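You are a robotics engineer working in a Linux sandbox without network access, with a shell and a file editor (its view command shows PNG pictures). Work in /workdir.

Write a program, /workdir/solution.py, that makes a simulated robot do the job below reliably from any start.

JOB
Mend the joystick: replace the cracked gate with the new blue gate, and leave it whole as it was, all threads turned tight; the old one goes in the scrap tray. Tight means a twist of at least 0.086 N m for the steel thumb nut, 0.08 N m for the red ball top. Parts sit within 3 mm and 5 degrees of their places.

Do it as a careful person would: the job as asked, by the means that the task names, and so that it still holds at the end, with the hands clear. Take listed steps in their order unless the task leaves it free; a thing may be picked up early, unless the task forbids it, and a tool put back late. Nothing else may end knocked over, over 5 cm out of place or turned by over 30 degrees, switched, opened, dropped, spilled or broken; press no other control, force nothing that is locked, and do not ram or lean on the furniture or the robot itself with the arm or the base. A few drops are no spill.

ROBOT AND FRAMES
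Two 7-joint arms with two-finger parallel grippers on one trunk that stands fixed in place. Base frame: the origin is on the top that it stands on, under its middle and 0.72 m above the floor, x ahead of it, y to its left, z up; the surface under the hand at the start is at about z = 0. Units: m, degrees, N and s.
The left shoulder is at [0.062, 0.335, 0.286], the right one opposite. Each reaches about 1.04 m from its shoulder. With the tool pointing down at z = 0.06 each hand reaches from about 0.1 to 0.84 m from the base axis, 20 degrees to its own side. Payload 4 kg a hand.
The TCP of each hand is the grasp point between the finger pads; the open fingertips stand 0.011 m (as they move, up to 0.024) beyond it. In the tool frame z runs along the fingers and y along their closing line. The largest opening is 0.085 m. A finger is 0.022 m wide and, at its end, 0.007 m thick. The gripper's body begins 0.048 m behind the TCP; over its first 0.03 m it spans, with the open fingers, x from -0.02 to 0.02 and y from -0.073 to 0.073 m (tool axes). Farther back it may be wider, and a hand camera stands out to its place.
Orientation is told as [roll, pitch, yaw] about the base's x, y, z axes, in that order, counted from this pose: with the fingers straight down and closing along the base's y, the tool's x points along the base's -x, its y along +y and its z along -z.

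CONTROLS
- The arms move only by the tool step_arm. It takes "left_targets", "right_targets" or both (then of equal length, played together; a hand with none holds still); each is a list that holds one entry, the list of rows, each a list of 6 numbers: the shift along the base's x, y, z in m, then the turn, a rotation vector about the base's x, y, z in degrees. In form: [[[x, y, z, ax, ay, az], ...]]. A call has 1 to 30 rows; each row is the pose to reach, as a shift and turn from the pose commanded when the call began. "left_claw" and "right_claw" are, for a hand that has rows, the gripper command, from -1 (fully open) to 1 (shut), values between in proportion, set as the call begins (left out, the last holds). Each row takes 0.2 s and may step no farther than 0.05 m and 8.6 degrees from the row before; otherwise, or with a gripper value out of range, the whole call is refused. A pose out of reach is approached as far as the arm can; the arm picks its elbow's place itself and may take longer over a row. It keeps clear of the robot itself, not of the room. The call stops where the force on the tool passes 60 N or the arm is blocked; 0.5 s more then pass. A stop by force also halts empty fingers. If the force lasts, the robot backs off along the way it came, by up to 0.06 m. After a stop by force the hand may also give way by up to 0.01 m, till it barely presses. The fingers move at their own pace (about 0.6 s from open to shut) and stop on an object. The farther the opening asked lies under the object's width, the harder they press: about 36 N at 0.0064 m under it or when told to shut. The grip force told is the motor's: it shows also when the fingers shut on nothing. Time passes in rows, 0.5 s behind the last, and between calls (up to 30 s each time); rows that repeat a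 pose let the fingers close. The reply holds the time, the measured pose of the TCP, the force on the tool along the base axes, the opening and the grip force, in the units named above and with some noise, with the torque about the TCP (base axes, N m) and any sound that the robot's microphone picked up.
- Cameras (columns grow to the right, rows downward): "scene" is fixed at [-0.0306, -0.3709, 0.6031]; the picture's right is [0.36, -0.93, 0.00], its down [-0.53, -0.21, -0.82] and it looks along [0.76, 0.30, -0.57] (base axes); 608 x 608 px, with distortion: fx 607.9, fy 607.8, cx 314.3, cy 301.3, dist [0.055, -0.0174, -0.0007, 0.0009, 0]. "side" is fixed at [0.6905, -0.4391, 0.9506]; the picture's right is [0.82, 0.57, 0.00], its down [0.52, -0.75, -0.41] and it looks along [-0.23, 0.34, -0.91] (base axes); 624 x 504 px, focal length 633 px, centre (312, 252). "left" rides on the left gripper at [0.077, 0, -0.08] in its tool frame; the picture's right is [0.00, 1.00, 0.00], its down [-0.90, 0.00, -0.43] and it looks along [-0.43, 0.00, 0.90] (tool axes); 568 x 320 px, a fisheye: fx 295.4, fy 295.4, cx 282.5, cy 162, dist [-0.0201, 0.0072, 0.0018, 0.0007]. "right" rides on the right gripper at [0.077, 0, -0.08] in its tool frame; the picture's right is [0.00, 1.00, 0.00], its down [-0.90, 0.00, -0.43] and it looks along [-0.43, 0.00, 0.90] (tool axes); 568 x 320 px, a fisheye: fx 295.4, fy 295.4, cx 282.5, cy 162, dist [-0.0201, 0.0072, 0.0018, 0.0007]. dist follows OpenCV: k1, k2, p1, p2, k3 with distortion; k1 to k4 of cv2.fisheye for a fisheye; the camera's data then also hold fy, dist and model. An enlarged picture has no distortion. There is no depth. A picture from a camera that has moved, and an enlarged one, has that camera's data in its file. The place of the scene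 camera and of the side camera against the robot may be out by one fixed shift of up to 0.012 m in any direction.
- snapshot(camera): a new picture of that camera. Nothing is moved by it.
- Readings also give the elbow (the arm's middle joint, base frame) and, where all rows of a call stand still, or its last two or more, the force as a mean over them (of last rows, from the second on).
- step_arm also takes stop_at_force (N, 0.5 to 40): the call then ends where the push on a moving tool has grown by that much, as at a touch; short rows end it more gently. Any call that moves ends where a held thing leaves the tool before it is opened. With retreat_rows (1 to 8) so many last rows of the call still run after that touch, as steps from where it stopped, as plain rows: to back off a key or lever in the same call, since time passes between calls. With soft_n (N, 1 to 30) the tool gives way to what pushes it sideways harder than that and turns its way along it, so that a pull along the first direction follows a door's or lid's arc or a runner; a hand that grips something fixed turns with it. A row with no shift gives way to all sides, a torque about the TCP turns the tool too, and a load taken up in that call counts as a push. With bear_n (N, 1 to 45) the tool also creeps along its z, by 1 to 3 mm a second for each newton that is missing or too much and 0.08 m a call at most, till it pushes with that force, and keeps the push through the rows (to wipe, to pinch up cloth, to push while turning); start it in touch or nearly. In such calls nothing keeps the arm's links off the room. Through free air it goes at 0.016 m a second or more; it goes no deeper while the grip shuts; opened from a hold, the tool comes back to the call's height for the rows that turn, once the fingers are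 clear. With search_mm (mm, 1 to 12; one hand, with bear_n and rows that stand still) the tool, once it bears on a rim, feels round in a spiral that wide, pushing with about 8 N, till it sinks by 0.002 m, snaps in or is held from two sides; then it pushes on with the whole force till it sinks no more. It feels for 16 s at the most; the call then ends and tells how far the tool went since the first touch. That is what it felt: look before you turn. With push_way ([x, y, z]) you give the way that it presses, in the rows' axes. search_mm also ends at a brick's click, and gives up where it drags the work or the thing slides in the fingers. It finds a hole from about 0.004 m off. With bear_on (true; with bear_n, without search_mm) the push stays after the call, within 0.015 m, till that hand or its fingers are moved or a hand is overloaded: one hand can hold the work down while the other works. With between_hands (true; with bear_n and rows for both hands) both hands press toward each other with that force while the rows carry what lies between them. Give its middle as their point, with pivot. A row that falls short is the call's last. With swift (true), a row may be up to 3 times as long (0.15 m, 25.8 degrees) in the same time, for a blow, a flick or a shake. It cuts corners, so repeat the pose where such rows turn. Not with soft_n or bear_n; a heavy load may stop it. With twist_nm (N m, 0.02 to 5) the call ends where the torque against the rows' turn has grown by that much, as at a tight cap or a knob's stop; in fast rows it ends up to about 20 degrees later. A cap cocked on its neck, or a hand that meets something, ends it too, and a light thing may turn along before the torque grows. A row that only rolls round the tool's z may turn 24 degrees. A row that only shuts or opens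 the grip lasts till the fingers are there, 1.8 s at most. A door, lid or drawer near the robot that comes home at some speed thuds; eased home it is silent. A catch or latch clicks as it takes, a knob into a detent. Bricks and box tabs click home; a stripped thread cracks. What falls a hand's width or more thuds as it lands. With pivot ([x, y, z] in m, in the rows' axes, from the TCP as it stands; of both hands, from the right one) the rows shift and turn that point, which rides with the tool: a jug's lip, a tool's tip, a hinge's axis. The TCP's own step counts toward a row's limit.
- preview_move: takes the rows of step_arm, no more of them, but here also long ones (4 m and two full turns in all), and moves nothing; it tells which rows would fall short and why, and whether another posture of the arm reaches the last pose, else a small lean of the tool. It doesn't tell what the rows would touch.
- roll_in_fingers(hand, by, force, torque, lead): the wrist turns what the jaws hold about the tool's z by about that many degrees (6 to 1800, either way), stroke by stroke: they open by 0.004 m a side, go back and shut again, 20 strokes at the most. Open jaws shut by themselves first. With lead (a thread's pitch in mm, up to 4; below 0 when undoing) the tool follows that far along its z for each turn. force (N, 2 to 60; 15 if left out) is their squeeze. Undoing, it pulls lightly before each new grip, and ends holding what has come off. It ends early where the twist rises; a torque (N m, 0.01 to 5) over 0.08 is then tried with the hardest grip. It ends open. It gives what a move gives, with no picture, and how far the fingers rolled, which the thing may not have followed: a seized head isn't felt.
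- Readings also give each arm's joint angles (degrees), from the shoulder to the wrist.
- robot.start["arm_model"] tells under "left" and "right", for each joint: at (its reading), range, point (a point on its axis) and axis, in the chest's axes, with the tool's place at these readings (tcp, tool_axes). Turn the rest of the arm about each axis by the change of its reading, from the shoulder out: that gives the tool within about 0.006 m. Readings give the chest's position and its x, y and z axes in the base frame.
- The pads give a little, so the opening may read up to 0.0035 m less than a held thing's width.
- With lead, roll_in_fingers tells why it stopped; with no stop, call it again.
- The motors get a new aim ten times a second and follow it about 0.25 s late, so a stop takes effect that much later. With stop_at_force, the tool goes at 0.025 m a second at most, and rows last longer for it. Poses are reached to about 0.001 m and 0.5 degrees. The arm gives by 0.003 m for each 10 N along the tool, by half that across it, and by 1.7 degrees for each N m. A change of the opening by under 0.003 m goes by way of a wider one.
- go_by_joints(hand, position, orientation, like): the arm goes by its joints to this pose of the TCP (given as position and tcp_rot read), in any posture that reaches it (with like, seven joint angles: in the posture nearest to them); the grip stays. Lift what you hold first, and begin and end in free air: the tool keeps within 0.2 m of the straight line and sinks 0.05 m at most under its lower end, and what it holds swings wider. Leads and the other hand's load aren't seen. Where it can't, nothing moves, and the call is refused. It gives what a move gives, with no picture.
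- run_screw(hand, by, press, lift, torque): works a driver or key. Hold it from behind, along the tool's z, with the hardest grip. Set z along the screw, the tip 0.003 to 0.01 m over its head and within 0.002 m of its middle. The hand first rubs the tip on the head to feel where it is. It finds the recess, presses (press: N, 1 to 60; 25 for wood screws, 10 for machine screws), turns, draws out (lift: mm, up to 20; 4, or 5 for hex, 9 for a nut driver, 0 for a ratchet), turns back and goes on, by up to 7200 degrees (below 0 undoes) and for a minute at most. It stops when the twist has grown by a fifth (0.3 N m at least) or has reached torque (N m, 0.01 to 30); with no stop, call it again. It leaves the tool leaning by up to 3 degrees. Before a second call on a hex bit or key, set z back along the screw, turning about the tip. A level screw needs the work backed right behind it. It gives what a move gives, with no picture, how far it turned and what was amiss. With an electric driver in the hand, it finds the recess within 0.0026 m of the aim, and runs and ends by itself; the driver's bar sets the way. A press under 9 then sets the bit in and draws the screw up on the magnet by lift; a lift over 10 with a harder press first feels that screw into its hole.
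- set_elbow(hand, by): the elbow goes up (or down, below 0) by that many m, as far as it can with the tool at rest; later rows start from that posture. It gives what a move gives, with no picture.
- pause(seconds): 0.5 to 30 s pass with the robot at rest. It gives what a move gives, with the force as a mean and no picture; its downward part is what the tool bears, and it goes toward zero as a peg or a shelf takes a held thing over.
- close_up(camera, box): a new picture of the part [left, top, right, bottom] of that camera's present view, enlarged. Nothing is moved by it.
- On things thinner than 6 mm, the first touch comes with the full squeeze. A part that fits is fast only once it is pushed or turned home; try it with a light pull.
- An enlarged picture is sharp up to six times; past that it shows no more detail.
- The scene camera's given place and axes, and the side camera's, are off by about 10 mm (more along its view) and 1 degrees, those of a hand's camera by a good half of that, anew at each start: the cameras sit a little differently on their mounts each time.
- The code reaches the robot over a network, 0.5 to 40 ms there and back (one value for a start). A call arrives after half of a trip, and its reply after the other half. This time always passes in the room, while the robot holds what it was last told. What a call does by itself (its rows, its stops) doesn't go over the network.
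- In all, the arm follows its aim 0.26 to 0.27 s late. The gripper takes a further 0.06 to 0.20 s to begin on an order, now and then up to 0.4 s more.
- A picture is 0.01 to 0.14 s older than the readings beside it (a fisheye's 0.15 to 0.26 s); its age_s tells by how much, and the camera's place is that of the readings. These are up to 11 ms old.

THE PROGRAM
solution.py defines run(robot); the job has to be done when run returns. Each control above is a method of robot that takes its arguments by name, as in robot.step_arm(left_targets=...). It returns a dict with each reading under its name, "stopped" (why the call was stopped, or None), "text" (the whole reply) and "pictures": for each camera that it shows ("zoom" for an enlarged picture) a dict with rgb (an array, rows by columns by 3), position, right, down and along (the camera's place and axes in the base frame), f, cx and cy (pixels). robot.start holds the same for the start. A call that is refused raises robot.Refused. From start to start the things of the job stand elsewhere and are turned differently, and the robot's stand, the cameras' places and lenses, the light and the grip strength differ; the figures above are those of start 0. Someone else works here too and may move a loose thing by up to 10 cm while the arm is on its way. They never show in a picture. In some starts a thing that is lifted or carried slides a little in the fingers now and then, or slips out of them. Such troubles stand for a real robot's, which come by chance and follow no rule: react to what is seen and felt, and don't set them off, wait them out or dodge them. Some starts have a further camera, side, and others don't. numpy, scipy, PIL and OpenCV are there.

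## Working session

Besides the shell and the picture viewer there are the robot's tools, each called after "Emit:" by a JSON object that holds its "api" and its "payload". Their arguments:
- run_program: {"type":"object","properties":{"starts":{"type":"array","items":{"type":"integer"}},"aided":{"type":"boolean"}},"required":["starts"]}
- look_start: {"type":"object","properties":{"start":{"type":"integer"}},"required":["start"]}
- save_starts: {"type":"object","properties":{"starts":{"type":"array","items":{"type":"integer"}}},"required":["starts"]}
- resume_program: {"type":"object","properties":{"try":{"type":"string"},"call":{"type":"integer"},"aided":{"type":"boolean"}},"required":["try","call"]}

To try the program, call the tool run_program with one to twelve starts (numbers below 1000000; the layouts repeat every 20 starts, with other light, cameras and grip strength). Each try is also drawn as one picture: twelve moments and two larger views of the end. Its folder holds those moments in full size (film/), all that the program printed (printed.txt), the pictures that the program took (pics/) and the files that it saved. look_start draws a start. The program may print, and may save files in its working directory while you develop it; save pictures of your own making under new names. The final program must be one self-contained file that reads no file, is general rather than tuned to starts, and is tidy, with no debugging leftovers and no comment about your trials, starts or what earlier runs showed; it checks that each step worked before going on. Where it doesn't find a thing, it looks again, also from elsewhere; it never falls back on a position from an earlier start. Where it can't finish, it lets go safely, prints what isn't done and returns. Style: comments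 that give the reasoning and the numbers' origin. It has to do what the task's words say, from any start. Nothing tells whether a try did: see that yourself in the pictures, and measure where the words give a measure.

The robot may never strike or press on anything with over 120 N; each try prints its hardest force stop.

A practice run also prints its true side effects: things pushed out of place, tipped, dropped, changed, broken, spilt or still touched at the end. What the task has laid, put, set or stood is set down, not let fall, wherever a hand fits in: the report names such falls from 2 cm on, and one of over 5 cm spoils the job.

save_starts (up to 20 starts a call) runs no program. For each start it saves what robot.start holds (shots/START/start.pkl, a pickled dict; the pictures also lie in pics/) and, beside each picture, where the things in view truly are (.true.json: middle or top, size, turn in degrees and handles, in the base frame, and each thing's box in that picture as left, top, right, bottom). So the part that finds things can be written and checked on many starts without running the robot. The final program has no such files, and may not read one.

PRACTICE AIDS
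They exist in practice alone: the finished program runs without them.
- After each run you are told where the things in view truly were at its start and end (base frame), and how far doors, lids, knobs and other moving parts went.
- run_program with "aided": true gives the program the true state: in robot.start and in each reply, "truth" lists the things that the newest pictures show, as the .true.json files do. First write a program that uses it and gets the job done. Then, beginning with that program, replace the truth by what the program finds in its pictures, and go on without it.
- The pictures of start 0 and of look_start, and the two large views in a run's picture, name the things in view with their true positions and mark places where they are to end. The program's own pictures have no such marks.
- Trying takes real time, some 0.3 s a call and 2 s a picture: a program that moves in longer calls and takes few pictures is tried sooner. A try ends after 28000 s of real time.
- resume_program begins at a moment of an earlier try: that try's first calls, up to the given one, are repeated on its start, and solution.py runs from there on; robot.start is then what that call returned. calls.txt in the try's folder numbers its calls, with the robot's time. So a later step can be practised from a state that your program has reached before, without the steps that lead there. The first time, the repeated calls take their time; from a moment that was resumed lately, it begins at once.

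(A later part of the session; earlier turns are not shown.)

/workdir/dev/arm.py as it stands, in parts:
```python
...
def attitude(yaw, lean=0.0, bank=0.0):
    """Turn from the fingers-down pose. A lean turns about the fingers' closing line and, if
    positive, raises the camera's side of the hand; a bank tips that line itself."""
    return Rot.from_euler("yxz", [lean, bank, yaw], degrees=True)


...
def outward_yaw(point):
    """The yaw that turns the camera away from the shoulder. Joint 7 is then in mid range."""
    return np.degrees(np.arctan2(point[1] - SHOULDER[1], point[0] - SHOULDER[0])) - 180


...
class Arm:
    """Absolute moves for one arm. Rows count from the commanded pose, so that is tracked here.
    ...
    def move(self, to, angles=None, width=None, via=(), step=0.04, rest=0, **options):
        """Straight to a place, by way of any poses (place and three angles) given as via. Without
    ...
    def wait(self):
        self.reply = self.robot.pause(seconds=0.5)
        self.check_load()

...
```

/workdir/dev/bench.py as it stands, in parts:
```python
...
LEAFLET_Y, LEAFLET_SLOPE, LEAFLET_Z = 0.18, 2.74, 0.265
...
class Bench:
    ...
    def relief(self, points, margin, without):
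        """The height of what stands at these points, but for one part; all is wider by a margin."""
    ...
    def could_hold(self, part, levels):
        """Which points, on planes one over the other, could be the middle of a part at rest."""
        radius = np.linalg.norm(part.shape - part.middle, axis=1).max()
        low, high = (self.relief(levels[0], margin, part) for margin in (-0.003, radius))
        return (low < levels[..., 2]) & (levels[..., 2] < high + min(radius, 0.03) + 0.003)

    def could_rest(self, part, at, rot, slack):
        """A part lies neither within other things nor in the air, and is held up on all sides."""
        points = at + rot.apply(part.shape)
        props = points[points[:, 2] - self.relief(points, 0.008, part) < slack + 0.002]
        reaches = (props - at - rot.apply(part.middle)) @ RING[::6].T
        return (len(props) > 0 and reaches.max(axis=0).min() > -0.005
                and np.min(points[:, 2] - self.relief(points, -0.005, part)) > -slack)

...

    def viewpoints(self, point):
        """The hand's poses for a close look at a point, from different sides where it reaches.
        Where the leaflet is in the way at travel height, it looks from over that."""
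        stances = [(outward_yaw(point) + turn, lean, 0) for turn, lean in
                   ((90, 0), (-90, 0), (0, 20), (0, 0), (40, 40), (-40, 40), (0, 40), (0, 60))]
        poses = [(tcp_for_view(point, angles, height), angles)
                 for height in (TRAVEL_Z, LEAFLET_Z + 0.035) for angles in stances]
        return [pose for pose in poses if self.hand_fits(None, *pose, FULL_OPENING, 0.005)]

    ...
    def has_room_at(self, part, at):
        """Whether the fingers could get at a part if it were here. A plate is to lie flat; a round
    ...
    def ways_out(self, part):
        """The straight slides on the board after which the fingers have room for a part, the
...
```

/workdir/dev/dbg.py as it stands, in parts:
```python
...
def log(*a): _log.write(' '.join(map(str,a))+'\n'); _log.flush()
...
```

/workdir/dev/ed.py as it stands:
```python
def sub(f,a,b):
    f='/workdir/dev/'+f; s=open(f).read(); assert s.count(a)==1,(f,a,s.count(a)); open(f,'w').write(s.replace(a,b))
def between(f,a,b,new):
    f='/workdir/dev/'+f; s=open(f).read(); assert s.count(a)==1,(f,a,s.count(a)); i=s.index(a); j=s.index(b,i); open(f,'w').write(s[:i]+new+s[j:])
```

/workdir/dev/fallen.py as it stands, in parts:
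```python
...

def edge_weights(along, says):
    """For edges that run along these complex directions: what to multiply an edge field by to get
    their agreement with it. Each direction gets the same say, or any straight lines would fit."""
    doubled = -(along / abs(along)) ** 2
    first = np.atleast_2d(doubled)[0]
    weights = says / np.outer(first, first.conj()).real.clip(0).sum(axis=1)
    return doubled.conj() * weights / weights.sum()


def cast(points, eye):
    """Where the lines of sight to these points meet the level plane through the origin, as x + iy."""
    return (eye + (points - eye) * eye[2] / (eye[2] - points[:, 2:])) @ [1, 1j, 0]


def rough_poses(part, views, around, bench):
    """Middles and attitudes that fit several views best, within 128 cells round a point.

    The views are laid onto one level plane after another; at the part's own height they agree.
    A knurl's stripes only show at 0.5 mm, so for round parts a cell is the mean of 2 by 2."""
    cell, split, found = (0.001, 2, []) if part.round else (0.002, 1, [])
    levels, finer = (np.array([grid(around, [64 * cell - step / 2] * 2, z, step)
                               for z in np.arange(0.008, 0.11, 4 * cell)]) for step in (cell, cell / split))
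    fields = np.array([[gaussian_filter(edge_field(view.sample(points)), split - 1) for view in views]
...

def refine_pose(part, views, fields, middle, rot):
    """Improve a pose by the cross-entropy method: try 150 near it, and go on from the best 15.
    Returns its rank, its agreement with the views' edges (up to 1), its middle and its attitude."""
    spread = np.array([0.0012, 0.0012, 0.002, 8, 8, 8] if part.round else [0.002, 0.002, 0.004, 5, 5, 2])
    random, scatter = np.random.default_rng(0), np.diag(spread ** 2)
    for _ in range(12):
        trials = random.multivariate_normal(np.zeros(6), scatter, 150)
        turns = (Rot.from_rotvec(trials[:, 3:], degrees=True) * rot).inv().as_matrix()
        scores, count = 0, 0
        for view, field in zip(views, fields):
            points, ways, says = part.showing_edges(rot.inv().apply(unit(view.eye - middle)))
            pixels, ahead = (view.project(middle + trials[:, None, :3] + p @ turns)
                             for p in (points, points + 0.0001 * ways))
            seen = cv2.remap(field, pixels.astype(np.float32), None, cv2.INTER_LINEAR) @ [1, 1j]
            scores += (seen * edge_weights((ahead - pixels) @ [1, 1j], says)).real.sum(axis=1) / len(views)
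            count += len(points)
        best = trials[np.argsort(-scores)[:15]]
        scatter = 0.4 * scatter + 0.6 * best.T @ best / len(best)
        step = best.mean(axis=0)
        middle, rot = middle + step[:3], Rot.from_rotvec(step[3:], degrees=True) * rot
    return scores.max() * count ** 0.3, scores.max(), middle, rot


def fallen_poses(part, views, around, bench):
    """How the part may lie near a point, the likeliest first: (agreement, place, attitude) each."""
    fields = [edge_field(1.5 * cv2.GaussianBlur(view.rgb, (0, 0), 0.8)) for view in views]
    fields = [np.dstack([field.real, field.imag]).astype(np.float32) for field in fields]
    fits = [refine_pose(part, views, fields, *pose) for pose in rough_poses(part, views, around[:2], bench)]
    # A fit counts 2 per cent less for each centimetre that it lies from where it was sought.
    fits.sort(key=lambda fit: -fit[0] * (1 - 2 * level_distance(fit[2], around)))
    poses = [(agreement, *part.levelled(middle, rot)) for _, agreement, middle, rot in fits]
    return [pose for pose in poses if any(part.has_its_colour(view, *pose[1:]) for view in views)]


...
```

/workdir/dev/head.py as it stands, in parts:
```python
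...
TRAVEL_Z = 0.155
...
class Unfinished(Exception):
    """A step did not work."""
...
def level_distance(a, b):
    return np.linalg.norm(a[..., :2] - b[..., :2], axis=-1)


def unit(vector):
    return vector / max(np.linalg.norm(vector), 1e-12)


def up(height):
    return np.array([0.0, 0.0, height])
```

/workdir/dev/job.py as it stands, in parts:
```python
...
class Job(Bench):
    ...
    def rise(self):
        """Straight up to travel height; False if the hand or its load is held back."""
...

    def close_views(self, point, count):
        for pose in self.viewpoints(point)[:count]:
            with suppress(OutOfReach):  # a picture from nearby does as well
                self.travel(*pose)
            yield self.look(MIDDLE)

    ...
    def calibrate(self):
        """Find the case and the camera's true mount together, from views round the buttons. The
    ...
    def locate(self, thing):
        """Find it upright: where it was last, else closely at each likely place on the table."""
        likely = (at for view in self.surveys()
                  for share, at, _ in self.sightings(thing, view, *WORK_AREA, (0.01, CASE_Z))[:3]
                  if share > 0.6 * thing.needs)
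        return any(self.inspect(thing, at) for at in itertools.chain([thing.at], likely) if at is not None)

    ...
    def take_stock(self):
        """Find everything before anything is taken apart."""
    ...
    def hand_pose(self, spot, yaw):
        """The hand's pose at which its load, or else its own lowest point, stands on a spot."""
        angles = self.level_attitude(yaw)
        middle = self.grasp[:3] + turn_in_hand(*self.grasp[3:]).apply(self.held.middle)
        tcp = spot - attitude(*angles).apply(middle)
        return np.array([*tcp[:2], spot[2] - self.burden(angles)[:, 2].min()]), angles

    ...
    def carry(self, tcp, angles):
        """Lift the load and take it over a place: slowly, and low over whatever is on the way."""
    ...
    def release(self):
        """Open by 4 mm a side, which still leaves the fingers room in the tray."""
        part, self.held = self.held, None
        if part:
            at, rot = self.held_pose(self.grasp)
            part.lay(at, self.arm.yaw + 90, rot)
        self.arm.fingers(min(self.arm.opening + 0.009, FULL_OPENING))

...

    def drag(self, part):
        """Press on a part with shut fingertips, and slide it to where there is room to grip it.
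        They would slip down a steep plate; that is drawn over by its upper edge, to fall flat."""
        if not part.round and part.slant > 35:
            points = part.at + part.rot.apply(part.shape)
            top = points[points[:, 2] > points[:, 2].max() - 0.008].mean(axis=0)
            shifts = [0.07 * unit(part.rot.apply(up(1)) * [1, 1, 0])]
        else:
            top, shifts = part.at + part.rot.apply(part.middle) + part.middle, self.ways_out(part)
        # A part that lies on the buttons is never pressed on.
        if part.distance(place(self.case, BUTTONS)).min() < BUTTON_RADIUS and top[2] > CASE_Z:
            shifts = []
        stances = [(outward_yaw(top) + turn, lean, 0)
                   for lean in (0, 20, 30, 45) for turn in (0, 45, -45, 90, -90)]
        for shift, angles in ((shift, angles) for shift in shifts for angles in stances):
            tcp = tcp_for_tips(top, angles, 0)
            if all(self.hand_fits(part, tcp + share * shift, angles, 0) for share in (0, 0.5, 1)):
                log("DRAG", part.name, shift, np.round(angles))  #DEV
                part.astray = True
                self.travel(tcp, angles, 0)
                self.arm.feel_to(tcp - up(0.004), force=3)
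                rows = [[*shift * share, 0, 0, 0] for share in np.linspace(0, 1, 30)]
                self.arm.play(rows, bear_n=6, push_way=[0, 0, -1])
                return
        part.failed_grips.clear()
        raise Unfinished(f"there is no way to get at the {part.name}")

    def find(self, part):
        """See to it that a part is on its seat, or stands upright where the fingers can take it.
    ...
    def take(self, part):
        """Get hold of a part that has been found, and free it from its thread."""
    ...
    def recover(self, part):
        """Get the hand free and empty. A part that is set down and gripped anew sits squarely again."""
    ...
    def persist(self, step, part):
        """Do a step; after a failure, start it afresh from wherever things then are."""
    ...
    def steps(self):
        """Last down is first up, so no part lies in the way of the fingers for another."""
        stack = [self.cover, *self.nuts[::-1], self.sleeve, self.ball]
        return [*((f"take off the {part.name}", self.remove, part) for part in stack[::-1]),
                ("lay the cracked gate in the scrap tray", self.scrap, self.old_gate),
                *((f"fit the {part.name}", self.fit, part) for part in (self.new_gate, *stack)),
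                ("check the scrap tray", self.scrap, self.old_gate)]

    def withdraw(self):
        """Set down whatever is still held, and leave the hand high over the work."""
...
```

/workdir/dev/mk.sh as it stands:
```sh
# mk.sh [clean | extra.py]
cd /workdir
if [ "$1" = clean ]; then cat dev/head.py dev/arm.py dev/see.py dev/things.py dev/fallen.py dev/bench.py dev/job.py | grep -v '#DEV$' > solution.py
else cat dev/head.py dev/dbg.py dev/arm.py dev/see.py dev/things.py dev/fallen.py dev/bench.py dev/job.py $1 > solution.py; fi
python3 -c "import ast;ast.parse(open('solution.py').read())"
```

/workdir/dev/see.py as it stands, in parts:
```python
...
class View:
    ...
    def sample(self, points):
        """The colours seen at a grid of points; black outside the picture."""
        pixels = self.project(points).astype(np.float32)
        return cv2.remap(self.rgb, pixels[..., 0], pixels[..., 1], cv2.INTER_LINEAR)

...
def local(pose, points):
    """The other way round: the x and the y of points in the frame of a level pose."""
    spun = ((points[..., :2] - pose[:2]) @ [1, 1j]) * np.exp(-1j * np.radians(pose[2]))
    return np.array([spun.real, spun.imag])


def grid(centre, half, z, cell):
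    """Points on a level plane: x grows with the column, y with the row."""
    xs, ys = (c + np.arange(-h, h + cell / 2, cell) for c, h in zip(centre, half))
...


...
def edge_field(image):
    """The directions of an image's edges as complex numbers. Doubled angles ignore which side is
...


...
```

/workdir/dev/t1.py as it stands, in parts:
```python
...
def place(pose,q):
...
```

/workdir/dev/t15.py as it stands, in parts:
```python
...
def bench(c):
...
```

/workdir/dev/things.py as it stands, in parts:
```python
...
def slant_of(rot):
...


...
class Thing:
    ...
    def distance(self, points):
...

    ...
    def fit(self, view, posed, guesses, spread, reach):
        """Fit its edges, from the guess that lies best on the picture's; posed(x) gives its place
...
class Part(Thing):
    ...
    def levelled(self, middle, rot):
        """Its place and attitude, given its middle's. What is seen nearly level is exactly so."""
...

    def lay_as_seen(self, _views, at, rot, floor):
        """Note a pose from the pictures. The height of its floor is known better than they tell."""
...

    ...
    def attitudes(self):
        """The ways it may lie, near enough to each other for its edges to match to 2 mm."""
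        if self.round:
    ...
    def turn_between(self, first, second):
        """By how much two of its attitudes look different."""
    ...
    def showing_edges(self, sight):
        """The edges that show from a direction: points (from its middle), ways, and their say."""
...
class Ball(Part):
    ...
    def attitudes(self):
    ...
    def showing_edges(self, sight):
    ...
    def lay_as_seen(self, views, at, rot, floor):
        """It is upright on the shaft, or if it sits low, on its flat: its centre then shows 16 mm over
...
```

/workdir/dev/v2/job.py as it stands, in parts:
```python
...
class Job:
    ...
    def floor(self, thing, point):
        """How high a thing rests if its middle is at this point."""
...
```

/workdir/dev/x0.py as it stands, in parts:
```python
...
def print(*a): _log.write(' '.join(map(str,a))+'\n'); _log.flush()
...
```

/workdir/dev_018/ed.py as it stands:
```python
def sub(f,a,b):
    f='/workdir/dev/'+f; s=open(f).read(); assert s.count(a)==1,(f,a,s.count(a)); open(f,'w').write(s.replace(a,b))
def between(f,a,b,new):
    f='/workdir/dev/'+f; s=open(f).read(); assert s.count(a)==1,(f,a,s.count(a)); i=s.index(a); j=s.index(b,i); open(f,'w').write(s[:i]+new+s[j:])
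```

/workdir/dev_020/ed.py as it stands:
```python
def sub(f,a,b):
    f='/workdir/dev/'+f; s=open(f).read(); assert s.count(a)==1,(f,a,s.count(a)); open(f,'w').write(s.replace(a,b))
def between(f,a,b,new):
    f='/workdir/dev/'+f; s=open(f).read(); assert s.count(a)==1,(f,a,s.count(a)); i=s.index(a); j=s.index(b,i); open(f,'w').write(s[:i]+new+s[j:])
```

View /tmp/m.png

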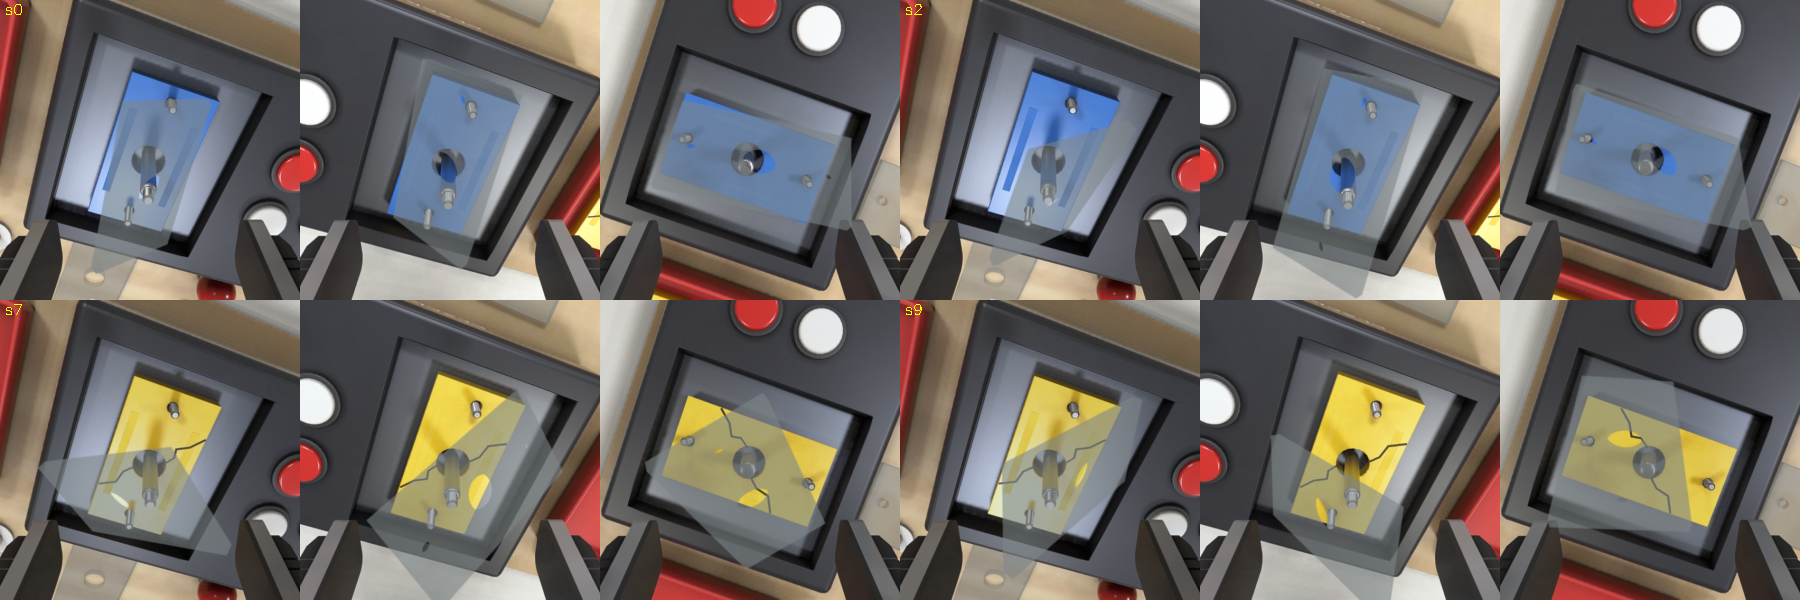

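```bash
cd /workdir; cat > /tmp/ed1.py <<'E'
import sys; sys.path.insert(0,'/workdir/dev')
from ed import *
between('fallen.py','def rough_poses(','def refine_pose(','''def edge_stamp(part, rot, eye, cell):
    """The part's edges as seen from an eye, on 128 by 128 cells of the level through its middle."""
    points, ways, says = part.showing_edges(rot.inv().apply(unit(eye)))
    spots, ahead = (cast(rot.apply(p), eye) for p in (points, points + 0.0001 * ways))
    stamp, cells = np.zeros((128, 128), np.complex64), np.round(spots / cell)
    # Of two attitudes that fit alike, the one that explains more edges is the likelier.
    np.add.at(stamp, (cells.imag.astype(int) % 128, cells.real.astype(int) % 128),
              edge_weights(ahead - spots, says).conj() * len(spots) ** 0.3)
    return stamp


def distinct_poses(part, found, bench, slack):
    """Of entries (score, middle, attitude), the 20 best that differ and in which it could rest."""
    kept = []
    for _, middle, rot in sorted(found, key=lambda entry: -entry[0]):
        rivals = [other for at, other in kept if level_distance(at, middle) < 0.012]
        if (len(rivals) < 8 and all(part.turn_between(other, rot) > 26 for other in rivals)
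                and bench.could_rest(part, middle - rot.apply(part.middle), rot, slack)):
            kept.append((middle, rot))
            if len(kept) == 20:
                break
    return kept


def rough_poses(part, views, around, bench):
    """Middles and attitudes that fit several views best, within 128 cells round a point.

    The views are laid onto one level plane after another; at the part's own height they agree.
    A knurl's stripes only show at 0.5 mm, so for round parts a cell is the mean of 2 by 2."""
    cell, split = (0.001, 2) if part.round else (0.002, 1)
    levels, finer = (np.array([grid(around, [64 * cell - step / 2] * 2, z, step)
                               for z in np.arange(0.008, 0.11, 4 * cell)]) for step in (cell, cell / split))
    fields = np.array([[gaussian_filter(edge_field(view.sample(points)), split - 1) for view in views]
                       for points in finer], np.complex64)
    fields = fields.reshape(len(levels), -1, 128, split, 128, split).mean(axis=(3, 5))
    # The case's many straight edges can outshine a plate that lies askew on it. So a plate is
    # sought a second time, without the edges that run within 7 degrees of the case's.
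    askew = abs(np.sin(np.angle(fields) - 2 * np.radians(bench.case[2]))) > 0.25
    searches = [(fft2(field), []) for field in ([fields] if part.round else [fields, fields * askew])]
    likely = bench.could_hold(part, levels) * nearness(levels, around)
    ground = np.percentile(bench.relief(levels[0, 44:84, 44:84], 0, part), 25)
    for rot in part.attitudes():
        middle = [*around, ground - rot.apply(part.shape - part.middle)[:, 2].min()]
        stamps = fft2([edge_stamp(part, rot, view.eye - middle, cell) for view in views]).conj()
        for spectra, found in searches:
            scores = ifft2((spectra * stamps).sum(axis=1)).real * likely
            for _ in range(3):
                level, row, column = np.unravel_index(scores.argmax(), scores.shape)
                found.append((scores[level, row, column], levels[level, row, column], rot))
                scores[:, max(row - 10, 0):row + 10, max(column - 10, 0):column + 10] = 0
    return [pose for _, found in searches for pose in distinct_poses(part, found, bench, 6 * cell)]


''')
sub('fallen.py','''def edge_weights(along, says):''','''def nearness(points, sought):
    """A fit counts 2 per cent less for each centimetre that it lies from where it was sought."""
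    return 1 - 2 * level_distance(points, sought)


def edge_weights(along, says):''')
sub('fallen.py','''    fits = [refine_pose(part, views, fields, *pose) for pose in rough_poses(part, views, around[:2], bench)]
    # A fit counts 2 per cent less for each centimetre that it lies from where it was sought.
    fits.sort(key=lambda fit: -fit[0] * (1 - 2 * level_distance(fit[2], around)))
''','''    starts = rough_poses(part, views, around[:2], bench)
    seat = place(bench.case, [*part.seat[:2], part.drop_height]) + part.middle
    if level_distance(seat, around) < 0.05:
        starts.append((seat, attitude(bench.case[2])))
    fits = sorted((refine_pose(part, views, fields, *pose) for pose in starts),
                  key=lambda fit: -fit[0] * nearness(fit[2], around))
''')
E
python3 /tmp/ed1.py; (OMP_NUM_THREADS=1 python3 dev/t27.py 0 10 > /tmp/a.txt & OMP_NUM_THREADS=1 python3 dev/t27.py 10 20 > /tmp/b.txt; wait); cat /tmp/a.txt /tmp/b.txt; (OMP_NUM_THREADS=1 python3 dev/t19.py 205,1,174,143,43,182 > /tmp/a.txt & OMP_NUM_THREADS=1 python3 dev/t19.py 92,12,69,166,99,146 > /tmp/b.txt; wait); cat /tmp/a.txt /tmp/b.txt
```

```text
[42, 101]
0 t38 z67 BAD 28s  0.50 e61.9 a101 | 0.35 e34.0 a105 | 0.33 e25.1 a94 
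1 t27 z67 OK  37s  0.45 e0.4 a0 | 0.45 e0.4 a1 | 0.48 e64.0 a39 
2 t43 z79 BAD 41s  0.54 e68.4 a103 | 0.50 e68.2 a103 | 0.37 e20.7 a45 
3 t9 z55 OK  38s  0.53 e0.5 a1 | 0.53 e0.5 a1 | 0.53 e0.5 a1 
4 t24 z81 OK  40s  0.44 e0.2 a0 | 0.44 e0.3 a0 | 0.36 e4.1 a5 
5 t25 z77 OK  42s  0.46 e0.3 a1 | 0.45 e0.4 a1 | 0.45 e0.2 a1 
6 t33 z68 OK  39s  0.40 e0.4 a0 | 0.40 e0.4 a0 | 0.40 e0.4 a0 
7 t38 z84 BAD 38s  0.38 e40.2 a38 | 0.46 e50.7 a45 | 0.38 e59.1 a134 
8 t22 z69 BAD 34s  0.51 e63.2 a66 | 0.41 e0.3 a0 | 0.41 e0.3 a0 
9 t51 z81 BAD 33s  0.48 e77.2 a112 | 0.30 e4.0 a7 | 0.24 e19.2 a80 
[42, 101]
10 t55 z85 BAD 29s  0.50 e78.6 a113 | 0.24 e11.7 a24 | 0.23 e11.7 a21 
11 t11 z58 OK  38s  0.46 e0.6 a0 | 0.46 e0.6 a0 | 0.46 e0.5 a0 
12 t17 z63 OK  38s  0.54 e0.3 a1 | 0.54 e0.4 a1 | 0.54 e0.4 a1 
13 t18 z61 OK  46s  0.47 e0.4 a0 | 0.46 e0.4 a1 | 0.46 e0.4 a1 
14 t44 z77 BAD 40s  0.49 e98.0 a85 | 0.29 e40.6 a61 | 0.25 e52.2 a95 
15 t12 z63 OK  37s  0.46 e0.5 a1 | 0.46 e0.4 a1 | 0.46 e0.5 a1 
16 t14 z67 OK  40s  0.47 e0.4 a2 | 0.47 e0.4 a2 | 0.47 e0.4 a2 
17 t25 z74 OK  37s  0.44 e0.4 a0 | 0.43 e0.5 a1 | 0.40 e2.5 a5 
18 t26 z77 OK  36s  0.42 e0.2 a0 | 0.31 e116.8 a80 | 0.21 e31.0 a74 
19 t27 z68 OK  33s  0.43 e0.3 a0 | 0.43 e0.4 a0 | 0.52 e57.1 a53 
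205 315 gate  t0 36s  0.70 e0.6 t0 | 0.70 e0.6 t0 | 0.70 e0.6 t0 
1 200 gate  t0 32s  0.70 e0.7 t0 | 0.70 e0.6 t0 | 0.70 e0.7 t0 
174 219 gate  t10 35s  0.74 e0.3 t10 | 0.74 e0.3 t10 | 0.74 e0.3 t10 
143 217 gate  t53 33s  0.52 e6.6 t57 | 0.34 e6.6 t57 | 0.29 e31.8 t60 
43 208 gate  t45 34s  0.66 e0.8 t45 | 0.66 e0.8 t45 | 0.65 e0.9 t45 
182 225 blue  t47 28s  0.83 e1.6 t47 | 0.83 e1.6 t47 | 0.83 e1.6 t47 
92 215 gate  t0 34s  0.63 e0.6 t0 | 0.63 e0.6 t0 | 0.60 e1.8 t0 
12 202 gate  t52 34s  0.56 e0.3 t53 | 0.54 e77.2 t88 | 0.33 e32.3 t63 
69 212 gate  t30 35s  0.61 e1.6 t31 | 0.61 e1.6 t31 | 0.61 e1.4 t31 
166 218 gate  t0 33s  0.29 e19.8 t32 | 0.34 e63.4 t48 | 0.25 e22.7 t18 
99 208 gate  t36 33s  0.69 e0.5 t36 | 0.69 e0.5 t36 | 0.63 e1.3 t34 
146 217 crack t40 29s  0.84 e0.8 t40 | 0.84 e0.6 t40 | 0.84 e0.8 t40 
```

```bash
cd /workdir; cat > /tmp/ed1.py <<'E'
import sys; sys.path.insert(0,'/workdir/dev')
from ed import *
between('job.py','    def drag(self, part):','        # A part that lies on the buttons','''    def drag(self, part):
        """Press on a part with shut fingertips, and slide it to where there is room to grip it.

        On a plate they would skid, so they lean and hook their corner 4 mm deep into its hole.
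        A steep plate is drawn over by its upper edge instead, to fall flat."""
        top, shifts = part.at + part.rot.apply(part.middle) + part.middle, self.ways_out(part)
        leans = 0, 20, 30, 45
        if not part.round and part.slant > 35:
            points = part.at + part.rot.apply(part.shape)
            top = points[points[:, 2] > points[:, 2].max() - 0.008].mean(axis=0)
            shifts = [0.07 * unit(part.rot.apply(up(1)) * [1, 1, 0])]
        elif not part.round:
            top, leans = top - up(0.004), (30, 45, -25)
''')
sub('job.py',"""        stances = [(outward_yaw(top) + turn, lean, 0)
                   for lean in (0, 20, 30, 45) for turn in (0, 45, -45, 90, -90)]
""","""        stances = [(outward_yaw(top) + turn, lean, 0)
                   for lean in leans for turn in (0, 45, -45, 90, -90, 135, -135)]
""")
sub('bench.py',"""    def viewpoints(self, point):""","""    def viewpoints(self, point, higher=0.0, swing=0.0):""")
sub('bench.py',"""        stances = [(outward_yaw(point) + turn, lean, 0) for turn, lean in""","""        stances = [(outward_yaw(point) + swing + turn, lean, 0) for turn, lean in""")
sub('bench.py',"""for height in (TRAVEL_Z, LEAFLET_Z + 0.035) for""","""for height in (TRAVEL_Z + higher, LEAFLET_Z + 0.035) for""")
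sub('job.py',"""    def close_views(self, point, count):
        for pose in self.viewpoints(point)[:count]:""","""    def close_views(self, point, count, *stance):
        for pose in self.viewpoints(point, *stance)[:count]:""")
E
python3 /tmp/ed1.py; cat > dev/e8.py <<'E'


# ---- experiment: the cover slips over the shaft; pictures are collected, the truth helps to pick it up
def true_pose(job,part,views,name):
    t=[t for t in job.robot.snapshot(camera='right')['truth'] if t['name']==name][0]
    fields=[edge_field(1.5*cv2.GaussianBlur(v.rgb,(0,0),0.8)) for v in views]; fields=[np.dstack([f.real,f.imag]).astype(np.float32) for f in fields]
    fits=[]
    for a in np.radians(np.arange(0,360,20 if t['tilt']>20 else 90)):
        r=Rot.from_rotvec([t['tilt']*np.cos(a),t['tilt']*np.sin(a),0],degrees=True); x=r.apply([1,0,0])
        r=attitude(t['yaw']-np.degrees(np.arctan2(x[1],x[0])))*r
        if t['tilt']>90: r=r*attitude(0,180)
        fits.append(refine_pose(part,views,fields,np.array(t['centre']),r))
    _,s,m,r=max(fits,key=lambda f:f[0]-200*np.linalg.norm(f[2]-t['centre']))
    log('TRUEPOSE',t['centre'],t['yaw'],t['tilt'],'fit %.2f'%s,np.round(m*1000,1),'t%.0f'%slant_of(r),'case',np.round(local(job.case,m)*1000))
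    _pickle.dump(dict(n=_n[0],t=t,m=m,r=r.as_quat(),point=part.at.copy(),name=part.name),open('fall%03d.pk'%_n[0],'wb'))
    return part.levelled(m,r)
def run(robot):
    left = Arm(robot, "left")
    for stop in ([*left.aim[:2], 0.4], [0.36, 0.3, 0.42]):
        with suppress(Unfinished): left.move(stop)
    job=Job(robot); job.calibrate(); job.take_stock(); arm=job.arm
    rng=np.random.default_rng(int(abs(job.mount[0])*1e9)); part=job.cover
    for _,step,p in job.steps()[:4]: job.persist(step,p)
    def locate_fallen(p):
        t=[t for t in robot.snapshot(camera='right')['truth'] if t['name']=='clear gate cover']
        pt=np.array([*p.at[:2],0.04])
        if job.fresh: list(job.close_views(pt,3))
        views=list(job.close_views(pt,3,0.06,30)); at,rot=true_pose(job,p,views,'clear gate cover'); job.fresh=0
        p.lay_as_seen(views,at,rot,job.floor(p,at))
    job.locate_fallen=locate_fallen; job.fresh=0
    def drop(p):
        job.find(p); job.take(p)
        off=rng.uniform(0.002,0.022)*np.exp(1j*rng.uniform(0,6.28))
        job.carry(*job.hand_pose(place(job.case,[off.real,off.imag,0.07]),job.case[2]+rng.uniform(-90,10)))
        log('INJECT',np.round(local(job.case,job.held_at)*1000)); job.release(); arm.wait(); arm.wait(); job.fresh=1; job.rise()
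    def tries(step):
        for k in range(3):
            try:
                if k: job.recover(part)
                return step(part)
            except Unfinished as e: log('!! TROUBLE',e); print(e)
        raise Unfinished('gave up')
    try:
        tries(job.remove); job.find(part)
        good=[s for s in (attitude(a).apply([0.02,0,0]) for a in rng.permutation(12)*30) if job.board.distance(part.at+s)<-0.02 and job.has_room_at(part,part.at+s)]
        for s in good[:1]+[-s for s in good[:1]]:
            job.ways_out=lambda p:[s]; a=part.at.copy(); job.drag(part); part.astray=False; job.locate(part); print('drag',np.round(s*1000),np.round((part.at-a)*1000),round(part.yaw))
        job.__dict__.pop('ways_out',0)
        for i in range(4): tries(drop)
        tries(job.find); print('OK')
    except Unfinished as e: print('FAILED',e)
    job.withdraw()
E
sh dev/mk.sh dev/e8.py
```

```text
(no output)
```

Emit:
{"api": "run_program", "payload": {"starts": [260,262,263,265,267,270,272,274,315,318], "aided": true}}

```text
start 260: the program ran to its end; ended at 1038 s after 516 calls; force stops 0; side effects: none; picture: runs/027_start260/film.png
truly, at the start (base frame, m): joystick case middle [0.663, -0.158, 0.05], turned 1.0 degrees; blue gate middle [0.864, -0.127, 0.02], turned 5.0 degrees; clear gate cover middle [0.595, -0.16, 0.05], turned 1.0 degrees; white dust sleeve middle [0.595, -0.16, 0.067], turned 1.0 degrees; steel thumb nut middle [0.595, -0.2, 0.059], turned 1.0 degrees; steel thumb nut middle [0.594, -0.12, 0.059], turned 1.0 degrees; red ball top middle [0.595, -0.16, 0.099], turned 1.0 degrees; cracked gate middle [0.595, -0.16, 0.042], turned 1.0 degrees; scrap top [0.427, -0.185, 0.011], turned 5.0 degrees; leaflet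 middle [0.57, 0.162, 0.133], turned -13.0 degrees; scrap tray middle [0.427, -0.185, 0.02], turned 5.0 degrees; joystick repair board middle [0.655, -0.205, 0.008], turned 5.0 degrees; orange t-shirt middle [0.181, 0.008, 0.028]
truly, at the end (base frame, m): joystick case middle [0.662, -0.158, 0.05], turned 1.0 degrees; blue gate middle [0.864, -0.127, 0.02], turned 5.0 degrees; clear gate cover middle [0.623, -0.166, 0.058], turned 1.0 degrees; white dust sleeve middle [0.701, -0.27, 0.021], turned 5.0 degrees; steel thumb nut middle [0.515, -0.337, 0.013], turned 20.0 degrees; steel thumb nut middle [0.706, -0.322, 0.013], turned 18.0 degrees; red ball top middle [0.502, -0.289, 0.023], turned 0.0 degrees; cracked gate middle [0.594, -0.16, 0.042], turned 1.0 degrees; scrap top [0.427, -0.185, 0.011], turned 5.0 degrees; joystick repair board middle [0.655, -0.205, 0.008], turned 5.0 degrees; scrap tray middle [0.427, -0.185, 0.02], turned 5.0 degrees; leaflet middle [0.57, 0.162, 0.133], turned -13.0 degrees
drag [-10. -17.   0.] [ -2. -17.  -0.] 3
drag [10. 17. -0.] [ 9. 14. -0.] 1
it slipped out of the fingers
the hand is held back
the hand is held back
the hand is held back
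FAILED gave up

start 262: the program ran to its end; ended at 970 s after 476 calls; force stops 0; side effects: none; picture: runs/027_start262/film.png
truly, at the start (base frame, m): joystick case middle [0.677, -0.193, 0.05], turned -2.0 degrees; blue gate middle [0.911, -0.137, 0.02], turned 1.0 degrees; clear gate cover middle [0.609, -0.191, 0.05], turned -2.0 degrees; white dust sleeve middle [0.609, -0.191, 0.067], turned -2.0 degrees; steel thumb nut middle [0.608, -0.231, 0.059], turned -2.0 degrees; steel thumb nut middle [0.611, -0.151, 0.059], turned -2.0 degrees; red ball top middle [0.609, -0.191, 0.099], turned -2.0 degrees; cracked gate middle [0.609, -0.191, 0.042], turned -2.0 degrees; scrap top [0.471, -0.164, 0.011], turned 1.0 degrees; orange t-shirt middle [0.231, 0.008, 0.028]; scrap tray middle [0.471, -0.164, 0.02], turned 1.0 degrees; leaflet middle [0.691, 0.152, 0.133], turned 15.0 degrees; joystick repair board middle [0.697, -0.2, 0.008], turned 1.0 degrees
truly, at the end (base frame, m): joystick case middle [0.677, -0.193, 0.05], turned -2.0 degrees; blue gate middle [0.911, -0.137, 0.02], turned 1.0 degrees; clear gate cover middle [0.468, -0.298, 0.01], turned -179.0 degrees; white dust sleeve middle [0.657, -0.311, 0.021], turned -1.0 degrees; steel thumb nut middle [0.718, -0.31, 0.013], turned 18.0 degrees; steel thumb nut middle [0.63, -0.076, 0.013], turned -162.0 degrees; red ball top middle [0.595, -0.308, 0.023], turned -4.0 degrees; cracked gate middle [0.609, -0.191, 0.042], turned -2.0 degrees; scrap top [0.471, -0.164, 0.011], turned 1.0 degrees; scrap tray middle [0.471, -0.164, 0.02], turned 1.0 degrees; joystick repair board middle [0.697, -0.2, 0.008], turned 1.0 degrees; leaflet middle [0.691, 0.152, 0.133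], turned 15.0 degrees
drag [-20.   0.   0.] [-17.   1.   0.] -3
drag [20. -0. -0.] [18.  1. -0.] -10
the fingers did not close on the gate cover
OK

start 263: the program ran to its end; ended at 1025 s after 490 calls; force stops 0; side effects: none; picture: runs/027_start263/film.png
truly, at the start (base frame, m): joystick case middle [0.629, -0.241, 0.05], turned 5.0 degrees; blue gate middle [0.846, -0.145, 0.02], turned 0.0 degrees; clear gate cover middle [0.561, -0.247, 0.05], turned 5.0 degrees; white dust sleeve middle [0.561, -0.247, 0.067], turned 5.0 degrees; steel thumb nut middle [0.565, -0.287, 0.059], turned 5.0 degrees; steel thumb nut middle [0.557, -0.207, 0.059], turned 5.0 degrees; red ball top middle [0.561, -0.247, 0.099], turned 5.0 degrees; cracked gate middle [0.561, -0.247, 0.042], turned 5.0 degrees; scrap top [0.406, -0.167, 0.011], turned 0.0 degrees; leaflet middle [0.525, 0.145, 0.133], turned 3.0 degrees; scrap tray middle [0.406, -0.167, 0.02], turned 0.0 degrees; joystick repair board middle [0.631, -0.206, 0.008], turned 0.0 degrees
truly, at the end (base frame, m): joystick case middle [0.628, -0.241, 0.05], turned 5.0 degrees; blue gate middle [0.846, -0.145, 0.02], turned 0.0 degrees; clear gate cover middle [0.561, -0.097, 0.01], turned 1.0 degrees; white dust sleeve middle [0.457, -0.326, 0.021], turned 1.0 degrees; steel thumb nut middle [0.396, -0.326, 0.013], turned 15.0 degrees; steel thumb nut middle [0.656, -0.118, 0.013], turned 19.0 degrees; red ball top middle [0.441, -0.276, 0.023], turned 7.0 degrees; cracked gate middle [0.561, -0.248, 0.042], turned 6.0 degrees; scrap top [0.406, -0.167, 0.011], turned 0.0 degrees; joystick repair board middle [0.631, -0.206, 0.008], turned 0.0 degrees; leaflet middle [0.525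, 0.145, 0.133], turned 3.0 degrees; scrap tray middle [0.406, -0.167, 0.02], turned 0.0 degrees
drag [20.  0.  0.] [20.  1. -0.] -185
drag [-20.  -0.  -0.] [-16.   0.   0.] -180
the fingers did not close on the gate cover
OK

start 265: the program ran to its end; ended at 524 s after 241 calls; force stops 0; side effects: none; picture: runs/027_start265/film.png
truly, at the start (base frame, m): joystick case middle [0.656, -0.156, 0.05], turned -2.0 degrees; blue gate middle [0.873, -0.131, 0.02], turned 1.0 degrees; clear gate cover middle [0.588, -0.154, 0.05], turned -2.0 degrees; white dust sleeve middle [0.588, -0.154, 0.067], turned -2.0 degrees; steel thumb nut middle [0.587, -0.194, 0.059], turned -2.0 degrees; steel thumb nut middle [0.589, -0.114, 0.059], turned -2.0 degrees; red ball top middle [0.588, -0.154, 0.099], turned -2.0 degrees; cracked gate middle [0.588, -0.154, 0.042], turned -2.0 degrees; scrap top [0.433, -0.161, 0.011], turned 1.0 degrees; leaflet middle [0.612, 0.143, 0.133], turned 13.0 degrees; scrap tray middle [0.433, -0.161, 0.02], turned 1.0 degrees; orange t-shirt middle [0.181, 0.008, 0.028]
truly, at the end (base frame, m): joystick case middle [0.656, -0.156, 0.05], turned -2.0 degrees; blue gate middle [0.873, -0.131, 0.02], turned 1.0 degrees; clear gate cover middle [0.591, -0.308, 0.01], turned 1.0 degrees; white dust sleeve middle [0.496, -0.274, 0.021], turned 0.0 degrees; steel thumb nut middle [0.493, -0.324, 0.013], turned 19.0 degrees; steel thumb nut middle [0.755, -0.278, 0.013], turned 19.0 degrees; red ball top middle [0.691, -0.275, 0.023], turned -11.0 degrees; cracked gate middle [0.588, -0.154, 0.042], turned -1.0 degrees; scrap top [0.433, -0.161, 0.011], turned 1.0 degrees; joystick repair board middle [0.659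, -0.196, 0.008], turned 1.0 degrees; scrap tray middle [0.433, -0.161, 0.02], turned 1.0 degrees; leaflet middle [0.612, 0.143, 0.133], turned 13.0 degrees
drag [ 17. -10.   0.] [ 15. 139.  19.] -2
FAILED there is no way to get at the gate cover

start 267: the program ran to its end; ended at 972 s after 473 calls; force stops 0; side effects: none; picture: runs/027_start267/film.png
truly, at the start (base frame, m): joystick case middle [0.64, -0.224, 0.05], turned -8.0 degrees; blue gate middle [0.837, -0.124, 0.02], turned 3.0 degrees; clear gate cover middle [0.572, -0.214, 0.05], turned -8.0 degrees; white dust sleeve middle [0.572, -0.214, 0.067], turned -8.0 degrees; steel thumb nut middle [0.567, -0.254, 0.059], turned -8.0 degrees; steel thumb nut middle [0.578, -0.174, 0.059], turned -8.0 degrees; red ball top middle [0.572, -0.214, 0.099], turned -8.0 degrees; cracked gate middle [0.572, -0.214, 0.042], turned -8.0 degrees; scrap top [0.399, -0.167, 0.011], turned 3.0 degrees; leaflet middle [0.617, 0.16, 0.133], turned -9.0 degrees; scrap tray middle [0.399, -0.167, 0.02], turned 3.0 degrees; joystick repair board middle [0.626, -0.195, 0.008], turned 3.0 degrees; orange t-shirt middle [0.181, 0.008, 0.028]
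truly, at the end (base frame, m): joystick case middle [0.64, -0.224, 0.05], turned -8.0 degrees; blue gate middle [0.838, -0.124, 0.02], turned 3.0 degrees; clear gate cover middle [0.573, -0.211, 0.065], turned 141.0 degrees; white dust sleeve middle [0.706, -0.109, 0.021], turned 3.0 degrees; steel thumb nut middle [0.527, -0.324, 0.013], turned 18.0 degrees; steel thumb nut middle [0.575, -0.092, 0.013], turned -162.0 degrees; red ball top middle [0.645, -0.105, 0.023], turned -8.0 degrees; cracked gate middle [0.574, -0.214, 0.042], turned -9.0 degrees; scrap top [0.399, -0.167, 0.011], turned 3.0 degrees; joystick repair board middle [0.626, -0.195, 0.008], turned 3.0 degrees; scrap tray middle [0.399, -0.167, 0.02], turned 3.0 degrees; leaflet middle [0.617, 0.16, 0.133], turned -9.0 degrees
drag [20.  0.  0.] [17.  2.  0.] -88
drag [-20.  -0.  -0.] [-17.  -0.  -0.] -88
the fingers met something over the gate cover
OK

start 270: the program ran to its end; ended at 2096 s after 1026 calls; force stops 0; side effects: none; picture: runs/027_start270/film.png
truly, at the start (base frame, m): joystick case middle [0.687, -0.192, 0.05], turned 21.0 degrees; blue gate middle [0.86, -0.061, 0.02], turned 12.0 degrees; clear gate cover middle [0.624, -0.216, 0.05], turned 21.0 degrees; white dust sleeve middle [0.624, -0.216, 0.067], turned 21.0 degrees; steel thumb nut middle [0.638, -0.253, 0.059], turned 21.0 degrees; steel thumb nut middle [0.609, -0.179, 0.059], turned 21.0 degrees; red ball top middle [0.624, -0.216, 0.099], turned 21.0 degrees; cracked gate middle [0.624, -0.216, 0.042], turned 21.0 degrees; scrap top [0.435, -0.174, 0.011], turned 12.0 degrees; leaflet middle [0.687, 0.182, 0.133], turned 5.0 degrees; scrap tray middle [0.435, -0.174, 0.02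], turned 12.0 degrees; orange t-shirt middle [0.181, 0.008, 0.028]
truly, at the end (base frame, m): joystick case middle [0.686, -0.192, 0.05], turned 21.0 degrees; blue gate middle [0.86, -0.061, 0.02], turned 12.0 degrees; clear gate cover middle [0.576, -0.07, 0.01], turned 12.0 degrees; white dust sleeve middle [0.537, -0.315, 0.021], turned 12.0 degrees; steel thumb nut middle [0.477, -0.322, 0.013], turned 64.0 degrees; steel thumb nut middle [0.673, -0.071, 0.013], turned 28.0 degrees; red ball top middle [0.51, -0.266, 0.023], turned 33.0 degrees; cracked gate middle [0.623, -0.217, 0.042], turned 22.0 degrees; scrap top [0.434, -0.174, 0.011], turned 12.0 degrees; joystick repair board middle [0.662, -0.165, 0.008], turned 12.0 degrees; scrap tray middle [0.434, -0.174, 0.02], turned 12.0 degrees
drag [-20.   0.   0.] [-14.  -0.  -0.] -162
drag [20. -0. -0.] [19.  1. -0.] -165
the gate cover could not be stood upright
the gate cover could not be stood upright
OK

start 272: the program ran to its end; ended at 1153 s after 576 calls; force stops 0; side effects: none; picture: runs/027_start272/film.png
truly, at the start (base frame, m): joystick case middle [0.66, -0.167, 0.05], turned 28.0 degrees; blue gate middle [0.847, -0.063, 0.02], turned 10.0 degrees; clear gate cover middle [0.6, -0.199, 0.05], turned 28.0 degrees; white dust sleeve middle [0.6, -0.199, 0.067], turned 28.0 degrees; steel thumb nut middle [0.619, -0.234, 0.059], turned 28.0 degrees; steel thumb nut middle [0.582, -0.163, 0.059], turned 28.0 degrees; red ball top middle [0.6, -0.199, 0.099], turned 28.0 degrees; cracked gate middle [0.6, -0.199, 0.042], turned 28.0 degrees; scrap top [0.417, -0.159, 0.011], turned 10.0 degrees; leaflet middle [0.656, 0.185, 0.133], turned 0.0 degrees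; scrap tray middle [0.417, -0.159, 0.02], turned 10.0 degrees; joystick repair board middle [0.646, -0.159, 0.008], turned 10.0 degrees; orange t-shirt middle [0.181, 0.008, 0.028]
truly, at the end (base frame, m): joystick case middle [0.66, -0.167, 0.05], turned 28.0 degrees; blue gate middle [0.847, -0.063, 0.02], turned 10.0 degrees; clear gate cover middle [0.65, -0.178, 0.055], turned 28.0 degrees; white dust sleeve middle [0.523, -0.296, 0.021], turned 10.0 degrees; steel thumb nut middle [0.717, -0.274, 0.013], turned 60.0 degrees; steel thumb nut middle [0.464, -0.308, 0.013], turned 28.0 degrees; red ball top middle [0.49, -0.251, 0.023], turned 35.0 degrees; cracked gate middle [0.599, -0.2, 0.042], turned 28.0 degrees; scrap top [0.417, -0.159, 0.011], turned 10.0 degrees; joystick repair board middle [0.646, -0.159, 0.008], turned 10.0 degrees; scrap tray middle [0.417, -0.159, 0.02], turned 10.0 degrees
it slipped out of the fingers
it slipped out of the fingers
drag [-10. -17.   0.] [ -8. -11.  -0.] -163
drag [10. 17. -0.] [10. 15.  0.] -164
it slipped out of the fingers
it slipped out of the fingers
there is no way to get at the gate cover
there is no way to get at the gate cover
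there is no way to get at the gate cover
FAILED gave up

start 274: the program ran to its end; ended at 869 s after 429 calls; force stops 0; side effects: none; picture: runs/027_start274/film.png
truly, at the start (base frame, m): joystick case middle [0.667, -0.212, 0.05], turned 0.0 degrees; blue gate middle [0.845, -0.107, 0.02], turned 4.0 degrees; clear gate cover middle [0.599, -0.212, 0.05], turned 0.0 degrees; white dust sleeve middle [0.599, -0.212, 0.067], turned 0.0 degrees; steel thumb nut middle [0.6, -0.252, 0.059], turned 0.0 degrees; steel thumb nut middle [0.599, -0.172, 0.059], turned 0.0 degrees; red ball top middle [0.599, -0.212, 0.099], turned 0.0 degrees; cracked gate middle [0.599, -0.212, 0.042], turned 0.0 degrees; scrap top [0.664, -0.009, 0.01], turned 118.0 degrees; leaflet middle [0.669, 0.181, 0.133], turned 0.0 degrees; joystick repair board middle [0.634, -0.181, 0.008], turned 4.0 degrees; scrap tray middle [0.664, -0.008, 0.018], turned 118.0 degrees; orange t-shirt middle [0.181, 0.008, 0.028]
truly, at the end (base frame, m): joystick case middle [0.667, -0.212, 0.05], turned 0.0 degrees; blue gate middle [0.845, -0.107, 0.02], turned 4.0 degrees; clear gate cover middle [0.457, -0.22, 0.01], turned -177.0 degrees; white dust sleeve middle [0.488, -0.134, 0.021], turned 4.0 degrees; steel thumb nut middle [0.487, -0.304, 0.013], turned 20.0 degrees; steel thumb nut middle [0.704, -0.096, 0.013], turned 20.0 degrees; red ball top middle [0.564, -0.095, 0.023], turned 2.0 degrees; cracked gate middle [0.599, -0.212, 0.042], turned 1.0 degrees; scrap top [0.664, -0.008, 0.01], turned 118.0 degrees; joystick repair board middle [0.634, -0.18, 0.008], turned 4.0 degrees; scrap tray middle [0.664, -0.008, 0.018], turned 118.0 degrees
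drag [-17. -10.   0.] [-14.  -6.   0.] 0
drag [17. 10. -0.] [13.  8. -0.] -4
OK

start 315: the program ran to its end; ended at 804 s after 385 calls; force stops 0; side effects: none; picture: runs/027_start315/film.png
truly, at the start (base frame, m): joystick case middle [0.666, -0.191, 0.05], turned 11.0 degrees; blue gate middle [0.849, -0.102, 0.02], turned 5.0 degrees; clear gate cover middle [0.6, -0.204, 0.05], turned 11.0 degrees; white dust sleeve middle [0.6, -0.204, 0.067], turned 11.0 degrees; steel thumb nut middle [0.607, -0.244, 0.059], turned 11.0 degrees; steel thumb nut middle [0.592, -0.165, 0.059], turned 11.0 degrees; red ball top middle [0.6, -0.204, 0.099], turned 11.0 degrees; cracked gate middle [0.6, -0.204, 0.042], turned 11.0 degrees; scrap top [0.412, -0.157, 0.011], turned 5.0 degrees; leaflet middle [0.682, 0.169, 0.133], turned 17.0 degrees; scrap tray middle [0.412, -0.157, 0.02], turned 5.0 degrees; joystick repair board middle [0.639, -0.179, 0.008], turned 5.0 degrees
truly, at the end (base frame, m): joystick case middle [0.665, -0.191, 0.05], turned 10.0 degrees; blue gate middle [0.85, -0.102, 0.02], turned 5.0 degrees; clear gate cover middle [0.65, -0.196, 0.055], turned -170.0 degrees; white dust sleeve middle [0.506, -0.305, 0.021], turned 5.0 degrees; steel thumb nut middle [0.745, -0.292, 0.013], turned -14.0 degrees; steel thumb nut middle [0.428, -0.29, 0.013], turned 21.0 degrees; red ball top middle [0.487, -0.255, 0.023], turned 12.0 degrees; cracked gate middle [0.597, -0.204, 0.042], turned 10.0 degrees; scrap top [0.413, -0.157, 0.011], turned 5.0 degrees; joystick repair board middle [0.641, -0.179, 0.008], turned 5.0 degrees; scrap tray middle [0.413, -0.157, 0.02], turned 5.0 degrees
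it slipped out of the fingers
drag [-20.   0.   0.] [-13.  -0.   0.] -170
drag [20. -0. -0.] [22.  2. -0.] -172
it slipped out of the fingers
there is no way to get at the gate cover
there is no way to get at the gate cover
FAILED gave up

start 318: the program ran to its end; ended at 1277 s after 588 calls; force stops 0; side effects: none; picture: runs/027_start318/film.png
truly, at the start (base frame, m): joystick case middle [0.64, -0.243, 0.05], turned -8.0 degrees; blue gate middle [0.843, -0.146, 0.02], turned 2.0 degrees; clear gate cover middle [0.572, -0.234, 0.05], turned -8.0 degrees; white dust sleeve middle [0.572, -0.234, 0.067], turned -8.0 degrees; steel thumb nut middle [0.567, -0.273, 0.059], turned -8.0 degrees; steel thumb nut middle [0.577, -0.194, 0.059], turned -8.0 degrees; red ball top middle [0.572, -0.234, 0.099], turned -8.0 degrees; cracked gate middle [0.572, -0.234, 0.042], turned -8.0 degrees; scrap top [0.404, -0.181, 0.011], turned 2.0 degrees; leaflet middle [0.67, 0.122, 0.133], turned 18.0 degrees; scrap tray middle [0.404, -0.181, 0.02], turned 2.0 degrees; orange t-shirt middle [0.181, 0.008, 0.028]; joystick repair board middle [0.63, -0.213, 0.008], turned 2.0 degrees
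truly, at the end (base frame, m): joystick case middle [0.64, -0.244, 0.05], turned -7.0 degrees; blue gate middle [0.843, -0.146, 0.02], turned 2.0 degrees; clear gate cover middle [0.605, -0.093, 0.01], turned -178.0 degrees; white dust sleeve middle [0.701, -0.126, 0.021], turned 2.0 degrees; steel thumb nut middle [0.488, -0.343, 0.013], turned 18.0 degrees; steel thumb nut middle [0.436, -0.343, 0.013], turned 19.0 degrees; red ball top middle [0.438, -0.295, 0.023], turned -5.0 degrees; cracked gate middle [0.573, -0.235, 0.042], turned -7.0 degrees; scrap top [0.404, -0.181, 0.011], turned 2.0 degrees; joystick repair board middle [0.63, -0.214, 0.008], turned 2.0 degrees; scrap tray middle [0.404, -0.181, 0.02], turned 2.0 degrees; leaflet middle [0.67, 0.122, 0.133], turned 18.0 degrees
drag [-20.   0.   0.] [-14.   1.   0.] -170
drag [20. -0. -0.] [20.  2. -0.] -180
it slipped out of the fingers
it slipped out of the fingers
it slipped out of the fingers
OK
```

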